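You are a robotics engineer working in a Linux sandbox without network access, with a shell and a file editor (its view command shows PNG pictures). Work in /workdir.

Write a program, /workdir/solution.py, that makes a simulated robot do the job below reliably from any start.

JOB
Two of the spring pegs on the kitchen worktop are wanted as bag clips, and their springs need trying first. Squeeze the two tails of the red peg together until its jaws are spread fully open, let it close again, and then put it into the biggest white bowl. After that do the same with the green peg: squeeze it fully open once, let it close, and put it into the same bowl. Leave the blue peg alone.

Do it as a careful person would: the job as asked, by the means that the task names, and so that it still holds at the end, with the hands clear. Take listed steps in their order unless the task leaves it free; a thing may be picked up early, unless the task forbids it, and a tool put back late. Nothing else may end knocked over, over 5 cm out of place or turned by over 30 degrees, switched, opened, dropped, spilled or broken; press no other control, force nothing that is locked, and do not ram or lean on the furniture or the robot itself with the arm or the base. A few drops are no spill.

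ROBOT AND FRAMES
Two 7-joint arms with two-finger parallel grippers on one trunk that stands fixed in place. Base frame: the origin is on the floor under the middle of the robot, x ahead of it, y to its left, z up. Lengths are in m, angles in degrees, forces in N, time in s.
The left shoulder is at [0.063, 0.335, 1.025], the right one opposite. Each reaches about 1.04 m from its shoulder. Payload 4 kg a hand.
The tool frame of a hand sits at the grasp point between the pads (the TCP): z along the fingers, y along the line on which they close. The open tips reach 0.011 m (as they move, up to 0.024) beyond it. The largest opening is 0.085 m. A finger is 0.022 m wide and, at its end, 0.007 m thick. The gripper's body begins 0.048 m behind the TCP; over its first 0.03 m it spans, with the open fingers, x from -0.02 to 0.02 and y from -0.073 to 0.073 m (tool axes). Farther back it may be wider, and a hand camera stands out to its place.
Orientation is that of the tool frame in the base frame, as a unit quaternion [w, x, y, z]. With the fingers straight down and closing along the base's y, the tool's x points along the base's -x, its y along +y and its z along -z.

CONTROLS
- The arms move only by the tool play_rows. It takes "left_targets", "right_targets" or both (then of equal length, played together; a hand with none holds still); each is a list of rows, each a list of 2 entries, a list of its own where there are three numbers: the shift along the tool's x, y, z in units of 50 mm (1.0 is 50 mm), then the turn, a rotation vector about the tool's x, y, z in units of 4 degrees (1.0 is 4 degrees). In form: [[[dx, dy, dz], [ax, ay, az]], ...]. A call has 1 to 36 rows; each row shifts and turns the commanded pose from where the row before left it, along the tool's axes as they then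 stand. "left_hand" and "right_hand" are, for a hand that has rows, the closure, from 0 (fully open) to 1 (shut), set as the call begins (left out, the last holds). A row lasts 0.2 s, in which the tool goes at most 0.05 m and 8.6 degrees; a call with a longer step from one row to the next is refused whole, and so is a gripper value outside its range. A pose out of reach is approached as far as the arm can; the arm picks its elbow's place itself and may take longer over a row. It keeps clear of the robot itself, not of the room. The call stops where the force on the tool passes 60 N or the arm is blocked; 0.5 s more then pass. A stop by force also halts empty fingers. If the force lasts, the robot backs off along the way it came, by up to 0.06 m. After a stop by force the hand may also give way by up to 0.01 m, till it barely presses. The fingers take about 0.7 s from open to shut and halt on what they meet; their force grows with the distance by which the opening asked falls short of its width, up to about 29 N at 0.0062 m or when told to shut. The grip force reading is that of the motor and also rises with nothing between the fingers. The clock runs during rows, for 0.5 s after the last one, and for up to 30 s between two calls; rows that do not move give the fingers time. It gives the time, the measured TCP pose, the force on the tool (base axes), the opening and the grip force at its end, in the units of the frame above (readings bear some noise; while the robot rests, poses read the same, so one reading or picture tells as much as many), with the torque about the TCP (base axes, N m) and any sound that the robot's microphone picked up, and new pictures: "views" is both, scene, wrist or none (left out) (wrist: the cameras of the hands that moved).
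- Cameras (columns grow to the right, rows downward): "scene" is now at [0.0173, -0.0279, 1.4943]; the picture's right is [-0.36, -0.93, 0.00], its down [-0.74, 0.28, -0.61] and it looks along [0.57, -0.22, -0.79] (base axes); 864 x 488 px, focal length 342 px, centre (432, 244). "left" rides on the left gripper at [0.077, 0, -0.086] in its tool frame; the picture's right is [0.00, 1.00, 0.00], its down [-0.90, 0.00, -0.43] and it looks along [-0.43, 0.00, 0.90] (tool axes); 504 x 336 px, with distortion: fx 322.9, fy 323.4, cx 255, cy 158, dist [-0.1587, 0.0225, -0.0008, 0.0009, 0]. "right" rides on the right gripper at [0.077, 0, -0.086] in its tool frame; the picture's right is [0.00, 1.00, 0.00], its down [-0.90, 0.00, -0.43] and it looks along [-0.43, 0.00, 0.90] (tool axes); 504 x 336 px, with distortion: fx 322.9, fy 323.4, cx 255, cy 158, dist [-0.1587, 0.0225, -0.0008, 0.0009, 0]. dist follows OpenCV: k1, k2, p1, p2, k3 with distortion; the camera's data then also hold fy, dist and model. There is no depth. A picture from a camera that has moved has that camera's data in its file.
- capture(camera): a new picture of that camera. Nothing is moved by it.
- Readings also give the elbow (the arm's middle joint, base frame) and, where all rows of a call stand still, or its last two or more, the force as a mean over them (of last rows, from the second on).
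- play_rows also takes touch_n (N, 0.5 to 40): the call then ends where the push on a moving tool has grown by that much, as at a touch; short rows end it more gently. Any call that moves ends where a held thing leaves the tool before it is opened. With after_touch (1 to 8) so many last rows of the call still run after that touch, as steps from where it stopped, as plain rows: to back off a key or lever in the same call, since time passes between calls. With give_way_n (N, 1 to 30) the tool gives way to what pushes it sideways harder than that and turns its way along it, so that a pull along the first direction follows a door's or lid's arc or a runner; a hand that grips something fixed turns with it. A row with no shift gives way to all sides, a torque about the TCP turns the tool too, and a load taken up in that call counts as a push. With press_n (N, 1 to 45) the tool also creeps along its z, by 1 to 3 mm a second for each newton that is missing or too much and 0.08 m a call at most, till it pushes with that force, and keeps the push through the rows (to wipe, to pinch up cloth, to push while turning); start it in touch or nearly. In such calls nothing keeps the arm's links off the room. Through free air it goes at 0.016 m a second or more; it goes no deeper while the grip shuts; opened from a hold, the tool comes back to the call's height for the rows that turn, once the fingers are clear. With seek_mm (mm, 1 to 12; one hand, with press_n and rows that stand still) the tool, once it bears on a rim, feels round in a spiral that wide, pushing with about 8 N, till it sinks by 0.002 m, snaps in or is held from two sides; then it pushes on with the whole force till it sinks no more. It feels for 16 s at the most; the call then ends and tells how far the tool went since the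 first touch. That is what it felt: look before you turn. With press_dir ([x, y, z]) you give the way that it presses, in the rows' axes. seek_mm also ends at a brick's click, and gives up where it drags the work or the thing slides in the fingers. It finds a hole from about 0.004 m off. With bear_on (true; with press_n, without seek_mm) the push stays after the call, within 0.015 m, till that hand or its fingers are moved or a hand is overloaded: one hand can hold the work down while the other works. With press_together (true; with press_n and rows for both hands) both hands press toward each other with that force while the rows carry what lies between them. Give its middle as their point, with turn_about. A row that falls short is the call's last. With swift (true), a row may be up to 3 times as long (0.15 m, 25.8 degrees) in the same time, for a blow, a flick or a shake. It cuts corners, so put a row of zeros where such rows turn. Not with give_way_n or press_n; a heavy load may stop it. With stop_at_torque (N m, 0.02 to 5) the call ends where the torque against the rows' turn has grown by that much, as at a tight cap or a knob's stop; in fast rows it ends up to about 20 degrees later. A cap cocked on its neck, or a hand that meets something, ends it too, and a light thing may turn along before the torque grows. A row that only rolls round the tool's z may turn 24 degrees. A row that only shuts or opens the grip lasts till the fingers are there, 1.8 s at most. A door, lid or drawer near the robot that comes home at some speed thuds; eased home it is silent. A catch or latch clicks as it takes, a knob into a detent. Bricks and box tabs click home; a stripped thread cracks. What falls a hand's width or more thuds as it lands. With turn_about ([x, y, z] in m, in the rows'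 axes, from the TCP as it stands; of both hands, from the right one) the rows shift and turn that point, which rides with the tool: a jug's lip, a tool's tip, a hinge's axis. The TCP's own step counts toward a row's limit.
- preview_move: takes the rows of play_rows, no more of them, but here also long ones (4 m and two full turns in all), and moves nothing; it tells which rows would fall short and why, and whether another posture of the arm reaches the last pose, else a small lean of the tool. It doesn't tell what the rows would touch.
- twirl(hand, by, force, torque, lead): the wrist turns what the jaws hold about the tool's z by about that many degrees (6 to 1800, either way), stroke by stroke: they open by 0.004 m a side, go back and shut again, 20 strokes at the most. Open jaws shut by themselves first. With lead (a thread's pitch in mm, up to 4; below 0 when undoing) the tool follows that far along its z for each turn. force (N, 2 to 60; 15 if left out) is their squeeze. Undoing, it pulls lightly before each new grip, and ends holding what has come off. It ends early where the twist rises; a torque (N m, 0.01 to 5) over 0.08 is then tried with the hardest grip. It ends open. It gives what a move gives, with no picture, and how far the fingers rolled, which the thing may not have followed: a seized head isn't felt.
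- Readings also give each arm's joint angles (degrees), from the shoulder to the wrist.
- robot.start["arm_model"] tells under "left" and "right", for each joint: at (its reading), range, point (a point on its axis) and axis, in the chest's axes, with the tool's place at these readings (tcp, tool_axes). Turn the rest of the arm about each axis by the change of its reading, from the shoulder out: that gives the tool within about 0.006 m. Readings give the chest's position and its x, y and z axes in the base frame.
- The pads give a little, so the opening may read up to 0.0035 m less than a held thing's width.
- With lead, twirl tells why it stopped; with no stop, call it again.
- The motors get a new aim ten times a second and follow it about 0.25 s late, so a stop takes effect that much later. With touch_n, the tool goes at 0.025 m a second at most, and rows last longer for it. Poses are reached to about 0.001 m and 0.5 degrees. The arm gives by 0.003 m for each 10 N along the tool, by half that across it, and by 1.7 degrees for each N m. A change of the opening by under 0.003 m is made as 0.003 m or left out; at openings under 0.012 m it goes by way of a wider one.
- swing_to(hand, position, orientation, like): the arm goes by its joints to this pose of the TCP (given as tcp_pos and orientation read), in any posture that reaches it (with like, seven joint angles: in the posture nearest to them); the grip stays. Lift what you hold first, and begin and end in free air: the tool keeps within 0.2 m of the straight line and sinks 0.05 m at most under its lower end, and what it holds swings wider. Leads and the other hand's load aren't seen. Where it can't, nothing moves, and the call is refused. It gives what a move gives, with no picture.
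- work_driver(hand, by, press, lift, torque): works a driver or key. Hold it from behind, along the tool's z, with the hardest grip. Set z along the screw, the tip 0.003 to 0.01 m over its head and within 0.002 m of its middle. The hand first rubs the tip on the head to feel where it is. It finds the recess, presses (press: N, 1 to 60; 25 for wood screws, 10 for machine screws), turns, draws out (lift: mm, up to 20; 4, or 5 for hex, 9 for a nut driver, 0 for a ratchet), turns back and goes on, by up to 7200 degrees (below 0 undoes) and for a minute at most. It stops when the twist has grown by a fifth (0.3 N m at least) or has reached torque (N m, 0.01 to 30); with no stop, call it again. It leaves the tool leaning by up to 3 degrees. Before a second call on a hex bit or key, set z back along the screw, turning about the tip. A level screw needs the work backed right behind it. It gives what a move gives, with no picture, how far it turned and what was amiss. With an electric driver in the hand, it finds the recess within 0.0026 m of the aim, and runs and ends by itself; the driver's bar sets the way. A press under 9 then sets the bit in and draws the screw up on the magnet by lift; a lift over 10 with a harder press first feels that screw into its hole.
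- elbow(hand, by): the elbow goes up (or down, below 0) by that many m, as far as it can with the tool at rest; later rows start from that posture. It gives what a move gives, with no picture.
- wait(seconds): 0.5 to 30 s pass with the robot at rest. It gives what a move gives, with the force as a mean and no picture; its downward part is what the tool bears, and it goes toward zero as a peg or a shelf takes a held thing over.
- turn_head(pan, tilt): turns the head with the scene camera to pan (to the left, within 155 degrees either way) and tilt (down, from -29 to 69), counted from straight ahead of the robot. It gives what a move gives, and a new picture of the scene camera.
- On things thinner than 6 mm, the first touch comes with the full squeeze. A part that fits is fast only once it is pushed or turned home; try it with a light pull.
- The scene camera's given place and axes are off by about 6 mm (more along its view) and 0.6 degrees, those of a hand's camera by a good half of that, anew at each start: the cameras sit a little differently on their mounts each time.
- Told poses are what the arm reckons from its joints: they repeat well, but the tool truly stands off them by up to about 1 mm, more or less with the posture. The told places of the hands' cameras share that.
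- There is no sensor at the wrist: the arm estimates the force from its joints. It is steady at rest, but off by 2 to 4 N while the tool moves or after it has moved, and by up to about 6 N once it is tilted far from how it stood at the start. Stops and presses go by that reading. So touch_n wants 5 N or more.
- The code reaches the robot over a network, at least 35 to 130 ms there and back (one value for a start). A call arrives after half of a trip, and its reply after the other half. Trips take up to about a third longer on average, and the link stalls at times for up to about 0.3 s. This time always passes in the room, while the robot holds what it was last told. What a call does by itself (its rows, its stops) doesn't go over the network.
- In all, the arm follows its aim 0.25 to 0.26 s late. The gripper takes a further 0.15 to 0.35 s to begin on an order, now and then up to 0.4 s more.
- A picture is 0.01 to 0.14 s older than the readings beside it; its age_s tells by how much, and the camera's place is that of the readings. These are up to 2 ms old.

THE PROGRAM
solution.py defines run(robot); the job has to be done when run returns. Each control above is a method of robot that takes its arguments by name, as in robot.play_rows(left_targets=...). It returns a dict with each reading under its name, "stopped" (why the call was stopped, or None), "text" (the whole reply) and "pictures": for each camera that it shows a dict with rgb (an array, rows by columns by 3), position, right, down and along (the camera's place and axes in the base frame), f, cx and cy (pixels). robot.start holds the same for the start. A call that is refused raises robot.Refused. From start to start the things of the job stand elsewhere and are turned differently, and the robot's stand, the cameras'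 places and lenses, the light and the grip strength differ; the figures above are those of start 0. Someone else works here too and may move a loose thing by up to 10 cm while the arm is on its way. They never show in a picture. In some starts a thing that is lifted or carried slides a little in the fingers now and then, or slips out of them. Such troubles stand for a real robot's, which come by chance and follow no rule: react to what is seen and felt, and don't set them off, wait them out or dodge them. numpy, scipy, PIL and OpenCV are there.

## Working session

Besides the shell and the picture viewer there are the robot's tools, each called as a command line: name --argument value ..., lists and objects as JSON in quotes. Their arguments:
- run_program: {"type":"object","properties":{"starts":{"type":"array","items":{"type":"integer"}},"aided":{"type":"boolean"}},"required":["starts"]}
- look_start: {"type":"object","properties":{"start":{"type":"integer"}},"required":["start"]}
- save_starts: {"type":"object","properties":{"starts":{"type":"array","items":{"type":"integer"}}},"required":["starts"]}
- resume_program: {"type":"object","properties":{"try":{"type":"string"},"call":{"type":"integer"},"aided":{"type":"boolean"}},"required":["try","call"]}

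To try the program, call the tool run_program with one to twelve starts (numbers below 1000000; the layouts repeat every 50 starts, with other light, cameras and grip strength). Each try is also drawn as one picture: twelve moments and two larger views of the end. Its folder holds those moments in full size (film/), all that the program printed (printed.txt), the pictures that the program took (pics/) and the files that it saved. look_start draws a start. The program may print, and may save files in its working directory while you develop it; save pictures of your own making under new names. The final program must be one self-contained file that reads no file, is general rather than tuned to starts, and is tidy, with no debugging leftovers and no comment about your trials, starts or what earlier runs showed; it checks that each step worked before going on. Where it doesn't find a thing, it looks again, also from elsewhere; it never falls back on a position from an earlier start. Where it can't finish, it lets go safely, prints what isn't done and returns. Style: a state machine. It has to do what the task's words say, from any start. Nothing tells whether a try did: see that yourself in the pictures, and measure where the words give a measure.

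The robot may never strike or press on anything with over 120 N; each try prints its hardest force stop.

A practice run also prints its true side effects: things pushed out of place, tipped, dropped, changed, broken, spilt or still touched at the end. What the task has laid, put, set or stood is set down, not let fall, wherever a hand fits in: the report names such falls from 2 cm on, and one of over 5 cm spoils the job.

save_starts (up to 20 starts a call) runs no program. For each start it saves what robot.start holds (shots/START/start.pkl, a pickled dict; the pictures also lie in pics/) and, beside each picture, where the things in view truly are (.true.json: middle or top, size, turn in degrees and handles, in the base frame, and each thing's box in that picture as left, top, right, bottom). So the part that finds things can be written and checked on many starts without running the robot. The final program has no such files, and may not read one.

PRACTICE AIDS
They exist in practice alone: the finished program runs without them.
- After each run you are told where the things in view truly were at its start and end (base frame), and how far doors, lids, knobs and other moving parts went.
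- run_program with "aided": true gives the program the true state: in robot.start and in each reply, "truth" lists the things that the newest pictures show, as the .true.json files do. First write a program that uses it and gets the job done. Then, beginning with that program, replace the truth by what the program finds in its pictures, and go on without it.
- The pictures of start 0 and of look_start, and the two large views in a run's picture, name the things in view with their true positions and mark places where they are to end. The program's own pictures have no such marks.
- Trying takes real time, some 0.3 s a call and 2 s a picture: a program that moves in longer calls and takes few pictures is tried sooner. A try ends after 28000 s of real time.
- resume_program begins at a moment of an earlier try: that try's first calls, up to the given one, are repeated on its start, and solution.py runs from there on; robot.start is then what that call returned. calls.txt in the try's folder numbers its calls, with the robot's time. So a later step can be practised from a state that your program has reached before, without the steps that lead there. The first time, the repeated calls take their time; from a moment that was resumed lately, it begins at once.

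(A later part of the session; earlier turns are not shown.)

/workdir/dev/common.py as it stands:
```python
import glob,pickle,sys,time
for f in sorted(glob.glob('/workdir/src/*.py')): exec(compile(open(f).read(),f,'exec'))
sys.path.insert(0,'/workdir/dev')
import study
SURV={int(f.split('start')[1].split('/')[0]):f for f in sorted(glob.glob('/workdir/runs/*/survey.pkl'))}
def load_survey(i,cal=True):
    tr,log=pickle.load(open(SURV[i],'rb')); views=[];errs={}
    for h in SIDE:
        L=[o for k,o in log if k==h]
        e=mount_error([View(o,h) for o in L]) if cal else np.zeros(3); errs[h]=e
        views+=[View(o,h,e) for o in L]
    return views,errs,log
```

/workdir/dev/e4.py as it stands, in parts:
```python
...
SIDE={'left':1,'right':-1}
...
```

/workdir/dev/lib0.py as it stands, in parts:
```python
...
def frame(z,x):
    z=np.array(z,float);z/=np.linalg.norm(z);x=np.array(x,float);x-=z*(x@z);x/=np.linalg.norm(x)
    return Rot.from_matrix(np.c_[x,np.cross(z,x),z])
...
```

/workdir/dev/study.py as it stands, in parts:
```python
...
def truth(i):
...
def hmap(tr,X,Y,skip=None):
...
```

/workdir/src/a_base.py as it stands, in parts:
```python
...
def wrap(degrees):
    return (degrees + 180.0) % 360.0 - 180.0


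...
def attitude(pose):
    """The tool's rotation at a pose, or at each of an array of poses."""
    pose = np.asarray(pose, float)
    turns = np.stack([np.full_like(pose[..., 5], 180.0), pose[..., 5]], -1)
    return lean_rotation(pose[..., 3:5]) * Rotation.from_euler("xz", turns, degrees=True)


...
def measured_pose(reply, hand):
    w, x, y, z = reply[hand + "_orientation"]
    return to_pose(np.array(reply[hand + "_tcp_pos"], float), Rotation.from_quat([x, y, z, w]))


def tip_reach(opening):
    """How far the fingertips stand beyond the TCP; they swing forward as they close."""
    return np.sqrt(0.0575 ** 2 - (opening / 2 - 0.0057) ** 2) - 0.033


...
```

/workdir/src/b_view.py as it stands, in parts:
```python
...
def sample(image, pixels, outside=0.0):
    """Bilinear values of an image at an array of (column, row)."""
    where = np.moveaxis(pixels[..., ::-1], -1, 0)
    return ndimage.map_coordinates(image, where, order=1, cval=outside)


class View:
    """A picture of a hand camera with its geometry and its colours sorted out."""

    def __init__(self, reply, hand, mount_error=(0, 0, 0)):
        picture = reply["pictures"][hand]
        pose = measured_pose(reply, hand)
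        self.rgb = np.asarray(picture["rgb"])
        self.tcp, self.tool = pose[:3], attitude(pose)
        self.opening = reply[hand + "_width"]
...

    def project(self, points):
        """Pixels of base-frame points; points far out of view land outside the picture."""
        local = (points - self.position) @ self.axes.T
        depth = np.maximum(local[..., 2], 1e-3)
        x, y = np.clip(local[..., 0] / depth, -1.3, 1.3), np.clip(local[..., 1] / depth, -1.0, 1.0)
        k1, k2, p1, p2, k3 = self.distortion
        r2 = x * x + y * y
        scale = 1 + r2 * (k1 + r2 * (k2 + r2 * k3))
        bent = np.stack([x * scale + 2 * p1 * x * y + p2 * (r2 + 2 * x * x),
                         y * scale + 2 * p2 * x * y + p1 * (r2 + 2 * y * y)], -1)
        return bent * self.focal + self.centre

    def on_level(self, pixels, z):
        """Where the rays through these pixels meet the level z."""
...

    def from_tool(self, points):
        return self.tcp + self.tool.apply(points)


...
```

View /workdir/dev/a.png

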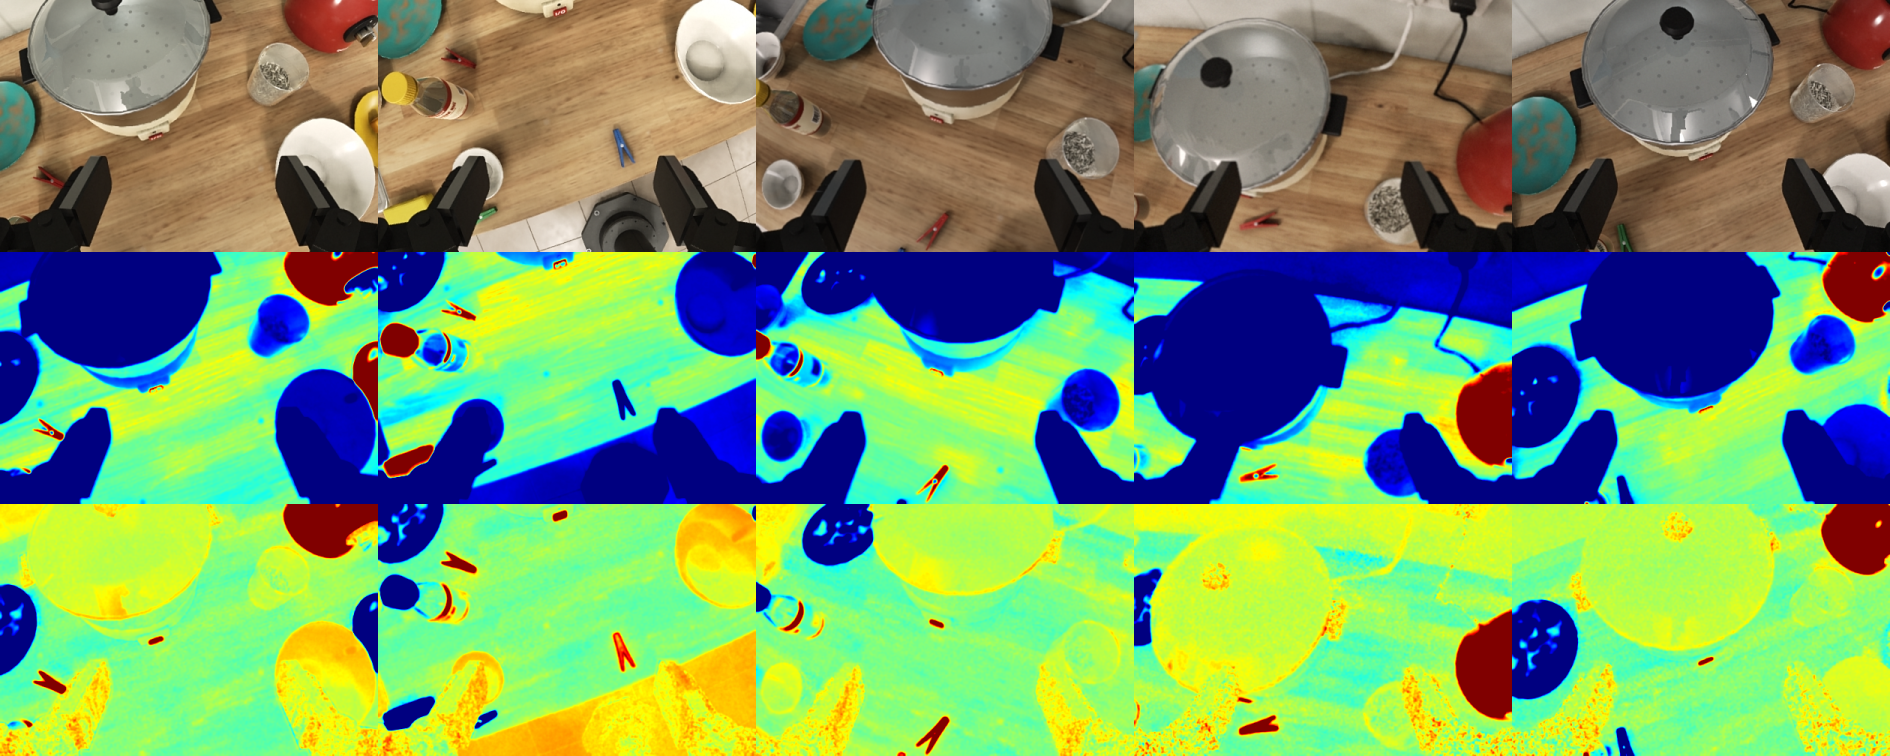

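```bash
cd /workdir; python3 - <<'EOF'
s=open('src/b_view.py').read()
a=s.index('class View:'); b=s.index('    def project(')
s=s[:a]+'''def disc(radius):
    return cv2.getStructuringElement(cv2.MORPH_ELLIPSE, (2 * radius + 1,) * 2)


def ramp(values, low, high):
    return np.clip((values - low) / (high - low), 0, 1)


class View:
    """A picture with its geometry, and with its colours sorted out against the worktop's wood."""

    def __init__(self, reply, camera, mount_error=(0, 0, 0)):
        picture = reply["pictures"][camera]
        self.camera = camera
        self.rgb = np.asarray(picture["rgb"])
        self.shape = self.rgb.shape[:2]
        self.position = np.array(picture["position"], float)
        self.axes = np.array([picture["right"], picture["down"], picture["along"]], float)
        self.focal = np.array([picture["f"], picture.get("fy", picture["f"])])
        self.centre = np.array([picture["cx"], picture["cy"]])
        self.distortion = np.array(picture.get("dist", np.zeros(5)), float)
        self.unhidden = np.ones(self.shape, np.uint8)
        if camera in SIDE:
            pose = measured_pose(reply, camera)
            self.tcp, self.tool, self.opening = pose[:3], attitude(pose), reply[camera + "_width"]
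            self.position += self.tool.apply(mount_error)
            self._hide_fingers()
        self._sort_colours()

    def _hide_fingers(self):
        half, tip = self.opening / 2, tip_reach(self.opening)
        for side in (-1, 1):
            for box in (((-0.012, 0.012), (half - 0.001, half + 0.008), (tip + 0.001, tip - 0.04)),
                        ((-0.012, 0.012), (half, half + 0.015), (tip - 0.005, tip - 0.04)),
                        ((-0.02, 0.02), (half - 0.002, half + 0.036), (tip - 0.034, tip - 0.06)),
                        ((-0.015, 0.015), (half + 0.02, 0.075), (tip - 0.046, -0.07))):
                corners = np.array(list(itertools.product(*box))) * (1, side, 1)
                outline = cv2.convexHull(np.int32(self.project(self.from_tool(corners))))
                cv2.fillConvexPoly(self.unhidden, outline, 0)

    def _sort_colours(self):
        log = np.log(cv2.GaussianBlur(self.rgb.astype(np.float32), (0, 0), 0.8) + 8)
        light = log.mean(2)
        warmth = log[..., 0] - log[..., 2]
        tint = (log[..., 0] + log[..., 2]) / 2 - log[..., 1]
        brown = (warmth > 0.38) & (warmth < 1.1) & (abs(tint + 0.05) < 0.12) & (light > 3.9) & (self.unhidden > 0)
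        wood = [np.median(a[brown]) for a in (light, warmth, tint)] if brown.mean() > 0.02 else (4.8, 0.58, -0.05)
        light, warmth, tint = light - wood[0], warmth - wood[1], tint - wood[2]
        shade_free = warmth + 0.25 * np.maximum(light, -0.2)
        bare = (shade_free > -0.15) & (shade_free < 0.3) & (abs(tint) < 0.06) & (light > -1.3)
        bare = cv2.morphologyEx(np.uint8(bare), cv2.MORPH_CLOSE, disc(1)) & self.unhidden
        self.wood = cv2.morphologyEx(bare, cv2.MORPH_OPEN, disc(6))
        self.white = ramp(-warmth, 0.17, 0.33) * (light > -0.35) * (abs(tint) < 0.15) * (warmth > -0.95)
        redness, blueness = warmth / 2 + tint, tint - warmth / 2
        self.colour = {"red": ramp(redness, 0.2, 0.7) * (tint > 0.1),
                       "green": ramp(-redness, 0.3, 0.8) * (tint < -0.1) * (blueness < 0.35),
                       "blue": ramp(blueness, 0.42, 0.8) * (tint > -0.2)}

'''+s[b:]
s=s.replace('''    def from_tool(self, points):''','''    def lookup(self, image, points):
        """The image's values where these points show; 0 for those outside the picture."""
        column, row = np.moveaxis(np.rint(self.project(points)).astype(int), -1, 0)
        inside = (column >= 0) & (column < self.shape[1]) & (row >= 0) & (row < self.shape[0])
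        return image[row * inside, column * inside] * inside

    def from_tool(self, points):''')
open('src/b_view.py','w').write(s)
EOF
cat > src/c_pegs.py <<'EOF'


@dataclass
class Peg:
    """A peg as seen: its pivot, the heading of its tails, and how well the model fits (0 to 1)."""
    pivot: np.ndarray
    yaw: float
    fit: float = 1.0

    def place(self, points):
        """Base-frame places of points (x, y, height) given in the peg's frame."""
        return Rotation.from_euler("z", self.yaw, degrees=True).apply(points) + (*self.pivot, WORKTOP_Z)

    def middle(self):
        return self.place([0.0035, 0, PEG_HEIGHT / 2])


def peg_points(spacing):
    """Points that fill a peg's outline."""
    grid = np.array(list(itertools.product(np.arange(-0.0275, 0.0346, spacing), np.linspace(-0.011, 0.011, 23))))
    outline = np.float32(PEG_OUTLINE * 1000)
    return np.array([p for p in grid if cv2.pointPolygonTest(outline, tuple(p * 1000), False) >= 0])


class PegPatch:
    """A view's colour round one place, laid flat on the level of a peg's top."""
    CELL, SIZE = 0.0005, 200

    def __init__(self, view, colour, centre):
        self.camera, self.origin = view.position, np.asarray(centre[:2]) - self.CELL * self.SIZE / 2
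        steps = np.arange(self.SIZE) * self.CELL
        x, y = np.meshgrid(self.origin[0] + steps, self.origin[1] + steps)
        pixels = np.float32(view.project(np.stack([x, y, np.full_like(x, WORKTOP_Z + PEG_HEIGHT)], -1)))
        self.valid = np.float32(cv2.remap(view.unhidden, pixels, None, cv2.INTER_NEAREST))
        self.seen = cv2.remap(np.float32(view.colour[colour]), pixels, None, cv2.INTER_LINEAR) * self.valid

    def draw(self, peg):
        """The peg's silhouette in this patch, sides included."""
        top = peg.place(np.c_[PEG_OUTLINE, np.zeros(len(PEG_OUTLINE))])[:, :2]
        shrink = 1 - PEG_HEIGHT / (self.camera[2] - WORKTOP_Z)
        image = np.zeros((self.SIZE, self.SIZE), np.uint8)
        for scale in np.linspace(1, 0.3 + 0.7 * shrink, 5):
            outline = (self.camera[:2] + (top - self.camera[:2]) * scale - self.origin) / self.CELL
            cv2.fillPoly(image, [np.int32(outline * 16)], 255, cv2.LINE_AA, 4)
        return cv2.GaussianBlur(np.float32(image) / 255, (0, 0), 1.5)

    def compare(self, peg):
        """How alike the picture and the drawn peg are (0 to 1), and what part of the peg is in view."""
        whole = self.draw(peg)
        drawn = whole * self.valid
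        alike = (drawn * self.seen).sum() / np.sqrt((drawn ** 2).sum() * (self.seen ** 2).sum() + 1.0)
        return float(alike), float(drawn.sum() / (whole.sum() + 1.0))


def fit_peg(patches, guess):
    def misfit(p):
        peg = Peg(guess.pivot + p[:2] / 1000, guess.yaw + p[2])
        return -np.mean([patch.compare(peg)[0] for patch in patches])

    best = optimize.minimize(misfit, np.zeros(3), method="Nelder-Mead", options={
        "initial_simplex": np.r_[np.zeros((1, 3)), np.diag([2.0, 2.0, 4.0])], "xatol": 0.15, "fatol": 2e-3})
    return Peg(guess.pivot + best.x[:2] / 1000, wrap(guess.yaw + best.x[2]), -best.fun)


def pegs_in(view, colour):
    """Pegs of this colour that show whole in one view, the best first."""
    mask = cv2.morphologyEx(np.uint8(view.colour[colour] > 0.4) & view.unhidden, cv2.MORPH_CLOSE, disc(3))
    count, labels, stats, _ = cv2.connectedComponentsWithStats(mask)
    found = []
    for label in range(1, count):
        if not 25 < stats[label, cv2.CC_STAT_AREA] < 12000:
            continue
        points = view.on_level(np.argwhere(labels == label)[:, ::-1], WORKTOP_Z + 0.008)[:, :2]
        middle = points.mean(0)
        axes = np.linalg.svd(points - middle, full_matrices=False)[2]
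        length, width = np.ptp((points - middle) @ axes.T, axis=0)
        if not (0.048 < length < 0.08 and width < 0.036):
            continue
        patch = PegPatch(view, colour, middle)
        yaw = np.degrees(np.arctan2(axes[0, 1], axes[0, 0]))
        peg = max((fit_peg([patch], Peg(middle, yaw + turn)) for turn in (0, 180)), key=lambda p: p.fit)
        if peg.fit > 0.75 and patch.compare(peg)[1] > 0.8:
            found.append(peg)
    return sorted(found, key=lambda p: -p.fit)
EOF
cat > dev/t4.py <<'EOF'
exec(open('/workdir/dev/common.py').read())
for i in SURV:
    views,errs,log=load_survey(i,False); tr=study.truth(i); t=time.time()
    for c in('red','green','blue'):
        out=[]
        for k,v in enumerate(views):
            for p in pegs_in(v,c):
                d=(p.pivot-tr[c][0])*1000; out.append(f'{k}:{d[0]:.0f},{d[1]:.0f},{wrap(p.yaw-tr[c][1]):.0f}/{p.fit*100:.0f}')
        print(i,c,' '.join(out))
print(time.time()-t)
EOF
python3 dev/t4.py
```

```text
5 red 11:3,0,-0/96 12:2,1,0/95 13:4,4,0/93
5 green 0:-2,0,0/91 2:-2,-2,0/89 3:-1,-3,0/88 4:2,-3,1/89 6:-0,1,1/88 7:1,6,2/89 9:3,7,1/89 10:3,9,0/91 13:0,7,2/92
5 blue 0:0,4,-1/94 1:-2,1,-1/91 2:1,1,-2/90 3:-1,1,-1/92 7:1,5,0/93 8:3,5,-1/92 9:2,3,1/90 10:3,5,0/90
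7 red 2:1,1,1/83 3:-0,0,0/89 5:1,0,1/96 6:2,0,0/96 11:3,-3,1/93 12:5,-5,1/92 13:2,-8,1/92
7 green 0:3,-1,1/91 1:2,-0,1/88 2:1,-0,0/91 6:1,-1,1/90 9:4,-6,-0/87 12:345,13,-56/85
7 blue 0:3,-1,-0/96 1:4,-0,0/93 2:3,-0,0/91 3:2,-2,0/91 7:0,-6,-0/91 8:-0,-5,0/91 9:1,-1,-0/90 10:3,-2,-0/90 13:3,-4,0/94
1 red 0:-1,-0,-0/97 1:-1,-2,0/97 2:-1,-1,0/97 7:1,-6,1/94 8:1,-5,0/94 9:2,-3,0/93 10:5,-3,0/89
1 green 0:-1,1,0/95 1:0,-0,1/94 2:-1,-0,0/91 3:0,0,1/92 7:-1,-9,-1/89 9:-0,-6,-0/90 10:2,-6,1/90 11:6,-4,-0/90 13:3,-11,-0/90
1 blue 0:-1,-0,1/97 1:-0,-2,-0/96 2:-1,-2,-0/95 3:-3,-2,-1/96 6:-4,-1,1/98 7:1,-7,1/92 8:-0,-6,-0/92 9:1,-4,-0/91 10:4,-4,-0/90
15 red 0:1,6,0/98 1:2,5,0/98 2:1,6,1/97 3:2,5,0/96 5:361,-294,-19/76 7:-1,3,0/95 8:-0,1,0/96 9:-1,-0,0/96 10:-2,0,0/94
15 green 0:-1,5,0/90 2:1,6,0/92 3:1,5,-0/92 7:1,4,1/93 9:1,0,1/93 10:0,0,-0/94 13:-2,1,-1/95
15 blue 0:1,5,0/97 1:2,4,0/95 2:1,5,1/94 7:-1,2,-0/95 8:-0,-0,-1/94 9:-0,-1,-0/92 10:-0,-1,-0/91
16 red 0:5,2,0/97 2:3,1,1/97 3:4,0,0/93 4:3,-0,0/93 5:194,-255,-114/80 6:5,0,1/92 7:-3,3,0/97 9:-3,4,0/96 10:-2,3,1/94 11:-1,2,0/92 12:1,1,0/90 13:-1,0,1/93
16 green 0:4,-0,0/90 1:-55,485,-146/91 1:4,-0,0/90 2:2,0,0/91 3:3,-0,-0/91 7:-2,2,0/89 8:-3,3,-0/89 9:-1,3,0/88 10:-1,2,0/88 13:0,1,0/86
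16 blue 0:4,0,-0/96 1:4,-0,-0/93 2:3,-1,0/92 7:-4,2,-0/92 8:-3,3,-0/89 9:-2,3,-0/88 10:-1,3,-0/86
19 red 0:2,1,-1/97 1:2,2,-0/97 2:5,2,0/95 3:3,0,0/95 8:-0,1,1/98 9:1,2,-0/95 10:0,-0,1/95 10:76,277,171/76 11:4,2,0/94
19 green 0:4,-0,-1/77 0:-210,380,101/75 2:3,3,1/91 3:3,2,0/91 5:2,-0,0/88 6:2,1,1/88 7:-2,-1,2/92 9:-5,-1,1/92 10:-3,-4,-0/94 11:-1,-1,0/92
19 blue 0:2,1,0/96 1:2,1,0/94 2:3,1,-0/93 3:3,-0,0/92 7:1,-1,0/94 8:-1,-1,-1/93 9:0,1,-0/91
4 red 0:-5,-2,-1/97 2:-6,-3,-0/97 3:-4,-2,0/94 4:-6,-1,0/94 7:1,3,-0/97 9:1,1,-0/97 10:1,2,0/97 11:-0,0,-1/93 13:-1,2,-0/97
4 green 0:-7,-1,1/94 2:-7,-3,1/95 3:-5,-1,1/94 4:-5,-1,1/91 5:-6,-1,1/93 6:-5,-0,1/95 7:1,3,-0/93 9:1,2,0/96 10:2,3,1/95 11:0,2,1/91 13:1,4,1/90
4 blue 0:-5,-2,-0/96 1:-5,-2,-0/94 2:-5,-3,-1/92 3:-4,-2,0/92 7:-1,2,-1/94 8:1,2,0/94 9:0,0,-0/93 10:-0,2,1/93
6 red 0:1,-2,-0/96 2:5,0,-0/95 3:3,-1,0/96 4:2,2,-0/95 6:1,-0,-0/98 7:5,2,1/97 9:4,-0,1/97 10:3,0,0/96 11:2,-2,0/93 13:2,0,0/94
6 green 0:2,-0,-1/92 1:5,1,-1/89 2:4,3,-1/91 3:4,1,-1/89 6:0,2,-0/92 7:2,3,-1/94 8:3,3,1/94 9:3,2,0/93 10:2,2,-1/91
6 blue 0:-0,-1,-0/96 1:3,-1,-0/96 2:3,1,-1/94 3:3,-0,-1/95 7:3,1,0/94 8:3,1,-1/94 9:2,-0,0/95 10:1,0,-0/94
0.9359722137451172
```

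```bash
cd /workdir; cat > dev/t5.py <<'EOF'
exec(open('/workdir/dev/common.py').read())
def me(views,xa,za,xb):
    view = views[0]
    light = np.mean([np.log(v.rgb.mean(2) + 20.0) for v in views], 0)
    half, tip = view.opening / 2, tip_reach(view.opening)
    steps = np.linspace(0.1, 0.9, 14)[:, None]
    edges = []
    for side in (-1, 1):
        corners = np.array([(xb, half, tip - 0.03), (xb, half, tip), (xa, half, tip+za),(xa, half + 0.006, tip+za)]) * (1, side, 1)
        for a, b in zip(corners, corners[1:]): edges.append(view.from_tool((a + steps * (b - a))[::side]))
    edges = np.array(edges)
    def contrast(shift, blur):
        pixels = view.project(edges - view.tool.apply(shift)[..., None, None, :])
        along = pixels[..., -1:, :] - pixels[..., :1, :]
        outward = along[..., ::-1] * (-1, 1) / np.linalg.norm(along, axis=-1, keepdims=True)
        return (sample(light, pixels + blur * outward) - sample(light, pixels - blur * outward)).mean((-1, -2))
    best = np.zeros(3)
    for span, blur in ((0.012, 3.0), (0.003, 1.5), (0.001, 1.0)):
        shifts = best + np.array(list(itertools.product(np.linspace(-span, span, 11), repeat=3)))
        c=-contrast(shifts, blur); best = shifts[np.argmax(c)]
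    return best,c.max()
C=[]
for i in SURV:
    views,errs,log=load_survey(i,False); tr=study.truth(i)
    for h in SIDE:
        V=[v for v in views if v.camera==h]; obs=[]
        for v in V:
            for c in('red','green','blue'):
                for p in pegs_in(v,c):
                    if np.linalg.norm(p.pivot-tr[c][0])<.02 and p.fit>.88: obs.append((v,np.r_[p.pivot,.921],tr[c][0]))
        C.append((V,obs))
for xa,za,xb in ((.011,0,-.011),(.009,0,-.009),(.01,0,-.01),(.0095,0,-.0095),(.011,-.002,-.011),(.011,-.003,-.011),(.0095,-.001,-.0095),(.0085,0,-.0085)):
    R=[me(V,xa,za,xb) for V,_ in C]
    def res(g):
        out=[]
        for (V,obs),(e,_) in zip(C,R):
            for v,P,T in obs:
                d=P-v.position; c=v.position+v.tool.apply(e+g); out.append((c+d*(.921-c[2])/d[2])[:2]-T)
        return np.ravel(out)*1000
    s=optimize.least_squares(res,np.zeros(3),x_scale=1e-3)
    print(xa,za,xb,'contrast',round(np.mean([c for _,c in R]),3),'mean',np.round(np.mean([e for e,_ in R],0)*1000,1),'sd',np.round(np.std([e for e,_ in R],0)*1000,1),'g',np.round(s.x*1000,1),'rms',np.round([res(np.zeros(3)).std(),s.fun.std()],2))
EOF
python3 dev/t5.py
```

```text
0.011 0 -0.011 contrast 0.568 mean [1.  0.1 1. ] sd [2.9 1.8 3.9] g [-1.2  0.5 -1.6] rms [1.87 1.76]
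0.009 0 -0.009 contrast 0.737 mean [ 1.1 -0.   0.2] sd [2.3 1.7 3.9] g [-1.4  0.6 -0.7] rms [1.55 1.42]
0.01 0 -0.01 contrast 0.81 mean [ 1.1 -0.   1.1] sd [2.4 1.7 4. ] g [-1.5  0.6 -1.6] rms [1.62 1.42]
0.0095 0 -0.0095 contrast 0.864 mean [ 1.2 -0.   0.7] sd [2.4 1.7 4. ] g [-1.5  0.6 -1.2] rms [1.59 1.42]
0.011 -0.002 -0.011 contrast 0.565 mean [ 0.1 -0.  -0.1] sd [2.6 1.8 3.9] g [-0.5  0.6 -0.4] rms [1.4 1.4]
0.011 -0.003 -0.011 contrast 0.559 mean [0.3 0.  0.1] sd [2.4 1.8 3.8] g [-0.7  0.5 -0.6] rms [1.57 1.56]
0.0095 -0.001 -0.0095 contrast 0.823 mean [ 1.  -0.  -0.1] sd [2.3 1.7 4. ] g [-1.4  0.6 -0.4] rms [1.51 1.41]
0.0085 0 -0.0085 contrast 0.603 mean [ 1.2 -0.1  0.5] sd [2.4 1.8 4.2] g [-1.6  0.6 -1. ] rms [1.66 1.49]
```

```bash
cd /workdir; sed -i 's/self.centre = np.array(\[picture\["cx"\], picture\["cy"\]\])/self.centre = np.array([picture["cx"], picture["cy"]]) - 0.5/' src/b_view.py
sed -i 's/^for xa,za,xb in .*/for xa,za,xb in ((.0095,0,-.0095),(.0093,0,-.0093),(.0097,0,-.0097),(.01,-.001,-.01),(.0095,-.0005,-.0095)):/' dev/t5.py; python3 dev/t5.py
```

```text
0.0095 0 -0.0095 contrast 0.868 mean [ 1.3 -0.2  0.7] sd [2.3 1.7 4. ] g [-1.   0.1 -1.1] rms [1.55 1.4 ]
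0.0093 0 -0.0093 contrast 0.835 mean [ 1.3 -0.2  0.6] sd [2.3 1.7 3.9] g [-1.   0.1 -0.9] rms [1.54 1.41]
0.0097 0 -0.0097 contrast 0.866 mean [ 1.3 -0.2  0.9] sd [2.3 1.7 4. ] g [-1.   0.1 -1.2] rms [1.57 1.41]
0.01 -0.001 -0.01 contrast 0.826 mean [ 1.1 -0.2  0.5] sd [2.4 1.7 4. ] g [-0.8  0.1 -0.8] rms [1.5  1.41]
0.0095 -0.0005 -0.0095 contrast 0.849 mean [ 1.3 -0.2  0.4] sd [2.3 1.7 3.9] g [-1.   0.1 -0.7] rms [1.53 1.42]
```

```bash
cd /workdir; python3 - <<'EOF'
s=open('src/b_view.py').read()
a=s.index('    half, tip = view.opening / 2, tip_reach(view.opening)\n    rim, steps'); b=s.index('        for a, b in zip(corners')
s=s[:a]+'''    half, tip = view.opening / 2, tip_reach(view.opening) - 0.001
    far, near, steps = -0.0106, 0.0086, np.linspace(0.1, 0.9, 14)[:, None]
    edges = []
    for side in (-1, 1):
        corners = np.array([(far, half, tip - 0.03), (far, half, tip), (near, half, tip),
                            (near, half + 0.006, tip)]) * (1, side, 1)
'''+s[b:]
open('src/b_view.py','w').write(s)
EOF
cat > src/d_map.py <<'EOF'


CELL = 0.004
GRID_X, GRID_Y = np.arange(0.36, 1.06, CELL), np.arange(-0.52, 0.54, CELL)
GRID = np.stack(np.meshgrid(GRID_X, GRID_Y, indexing="ij"), -1)
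LEVELS = np.arange(0.002, 0.24, CELL)


def level(height):
    """The map's cells as points at this height over the worktop."""
    return np.dstack([GRID, np.full(GRID.shape[:2], WORKTOP_Z + height)])


@dataclass
class Bowl:
    centre: np.ndarray
    radius: float
    height: float
    fit: float = 0.0

    def ring(self, outward=0.0):
        angles = np.linspace(0, 2 * np.pi, 60, endpoint=False)
        circle = np.c_[np.cos(angles), np.sin(angles)] * (self.radius + outward)
        return np.c_[circle + self.centre, np.full(60, WORKTOP_Z + self.height)]


def rim_contrast(views, bowl, gap):
    """How much whiter it is just inside a bowl's rim than just outside, where the rim shows."""
    total = count = 0.0
    for view in views:
        inner, outer = bowl.ring(-gap), bowl.ring(gap)
        shows = view.lookup(view.unhidden, inner) * view.lookup(view.unhidden, outer)
        total += shows @ (sample(view.white, view.project(inner)) - sample(view.white, view.project(outer)))
        count += shows.sum()
    return total / (count + 5)


def fit_bowl(views, bowl, free=4):
    """Fit the rim: its middle (free=2), or its middle, radius and height (free=4)."""
    def moved(change):
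        change = np.r_[change, np.zeros(4 - free)]
        return Bowl(bowl.centre + change[:2], bowl.radius + change[2], bowl.height + change[3])

    for gap in (0.008, 0.003):
        best = optimize.minimize(lambda p: -rim_contrast(views, moved(p), gap), np.zeros(free), method="Nelder-Mead",
                                 options={"initial_simplex": np.r_[np.zeros((1, free)), np.eye(free) * gap * 1.5],
                                          "xatol": 4e-4, "fatol": 2e-3})
        bowl = moved(best.x)
    bowl.fit = -best.fun
    return bowl


def find_bowls(views):
    """The white bowls on the worktop, the biggest first."""
    points = level(0.055)
    white = sum(v.lookup(v.white * v.unhidden, points) for v in views)
    seen = sum(v.lookup(v.unhidden, points).astype(float) for v in views)
    depth = ndimage.distance_transform_edt((white > 0.6 * seen) & (seen > 1) & worktop_of(views)) * CELL
    bowls = []
    while depth.max() > 0.024:
        cell = np.unravel_index(depth.argmax(), depth.shape)
        guess = Bowl(GRID[cell], depth[cell] + CELL, 0.055)
        depth[np.linalg.norm(GRID - guess.centre, axis=-1) < 1.3 * guess.radius] = 0
        bowl = fit_bowl(views, guess)
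        if bowl.fit > 0.45 and 0.015 < bowl.height < 0.12 and 0.03 < bowl.radius < 0.14:
            bowls.append(bowl)
    return sorted(bowls, key=lambda b: -b.radius)


def worktop_of(views):
    """The cells of the worktop: the hull of those where wood is seen."""
    wood = sum(v.lookup(v.wood, level(0)).astype(int) for v in views) > 0
    labels = ndimage.label(wood)[0]
    cells = np.argwhere(labels == np.bincount(labels[wood]).argmax())
    return cv2.fillConvexPoly(np.zeros(wood.shape, np.uint8), cv2.convexHull(np.int32(cells[:, ::-1])), 1) > 0


def carve(views):
    """The height of what may stand on each cell: space through which bare wood is seen is empty."""
    worktop = worktop_of(views)
    cells = np.argwhere(worktop[..., None] & (LEVELS > 0))
    seen = np.zeros(len(cells), int)
    for view in views:
        points = np.c_[GRID_X[cells[:, 0]], GRID_Y[cells[:, 1]], WORKTOP_Z + LEVELS[cells[:, 2]]]
        wood = cv2.erode(view.wood, disc(1 if view.camera in SIDE else 7))
        state = view.lookup(view.unhidden + wood, points)
        cells, seen = cells[state < 2], (seen + state)[state < 2]
    solid = np.zeros(worktop.shape + LEVELS.shape, int)
    solid[tuple(cells.T)] = seen + 1
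    return solid, worktop
EOF
cat > dev/t6.py <<'EOF'
exec(open('/workdir/dev/common.py').read())
ims=[]
for i in list(SURV)[:4]:
    views,errs,log=load_survey(i); tr=study.truth(i); t=time.time()
    print(i,tr['bowl'],[(b.centre.round(3).tolist(),round(float(b.radius),3),round(float(b.height),3),round(float(b.fit),2)) for b in find_bowls(views)],time.time()-t)
    solid,wt=carve(views+[View(log[0][1],'scene')]); print(time.time()-t)
    row=[]
    for H in ((solid>=4)*LEVELS).max(2),(np.cumprod(solid>0,2)*LEVELS).max(2),study.hmap(tr,GRID[...,0],GRID[...,1]):
        im=cv2.applyColorMap(np.uint8(np.clip(H/.24,0,1)*255),cv2.COLORMAP_TURBO); im[~wt]=90
        row.append(cv2.resize(im[::-1,::-1],None,fx=2,fy=2,interpolation=cv2.INTER_NEAREST))
    ims.append(np.hstack(row))
cv2.imwrite('/workdir/dev/a.png',np.vstack(ims))
EOF
python3 dev/t6.py
```

```text
5 [ 0.671 -0.203] [([0.671, -0.203], 0.086, 0.071, 0.9), ([0.85, -0.229], 0.042, 0.088, 0.7), ([0.63, 0.199], 0.042, 0.036, 0.97)] 3.214820384979248
4.81491231918335
7 [ 0.676 -0.177] [([0.676, -0.176], 0.086, 0.072, 0.92), ([0.63, 0.25], 0.043, 0.033, 0.98), ([0.851, -0.18], 0.043, 0.082, 0.77)] 2.646293878555298
4.224683523178101
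1 [ 0.651 -0.217] [([0.65, -0.218], 0.087, 0.07, 0.93), ([0.63, 0.199], 0.043, 0.03, 0.98), ([0.85, -0.232], 0.043, 0.082, 0.73)] 3.319779872894287
4.8949689865112305
15 [ 0.611 -0.198] [([0.611, -0.198], 0.086, 0.067, 0.92), ([0.8, -0.231], 0.043, 0.082, 0.71), ([0.58, 0.201], 0.043, 0.03, 0.99)] 4.2371110916137695
6.155851364135742
```

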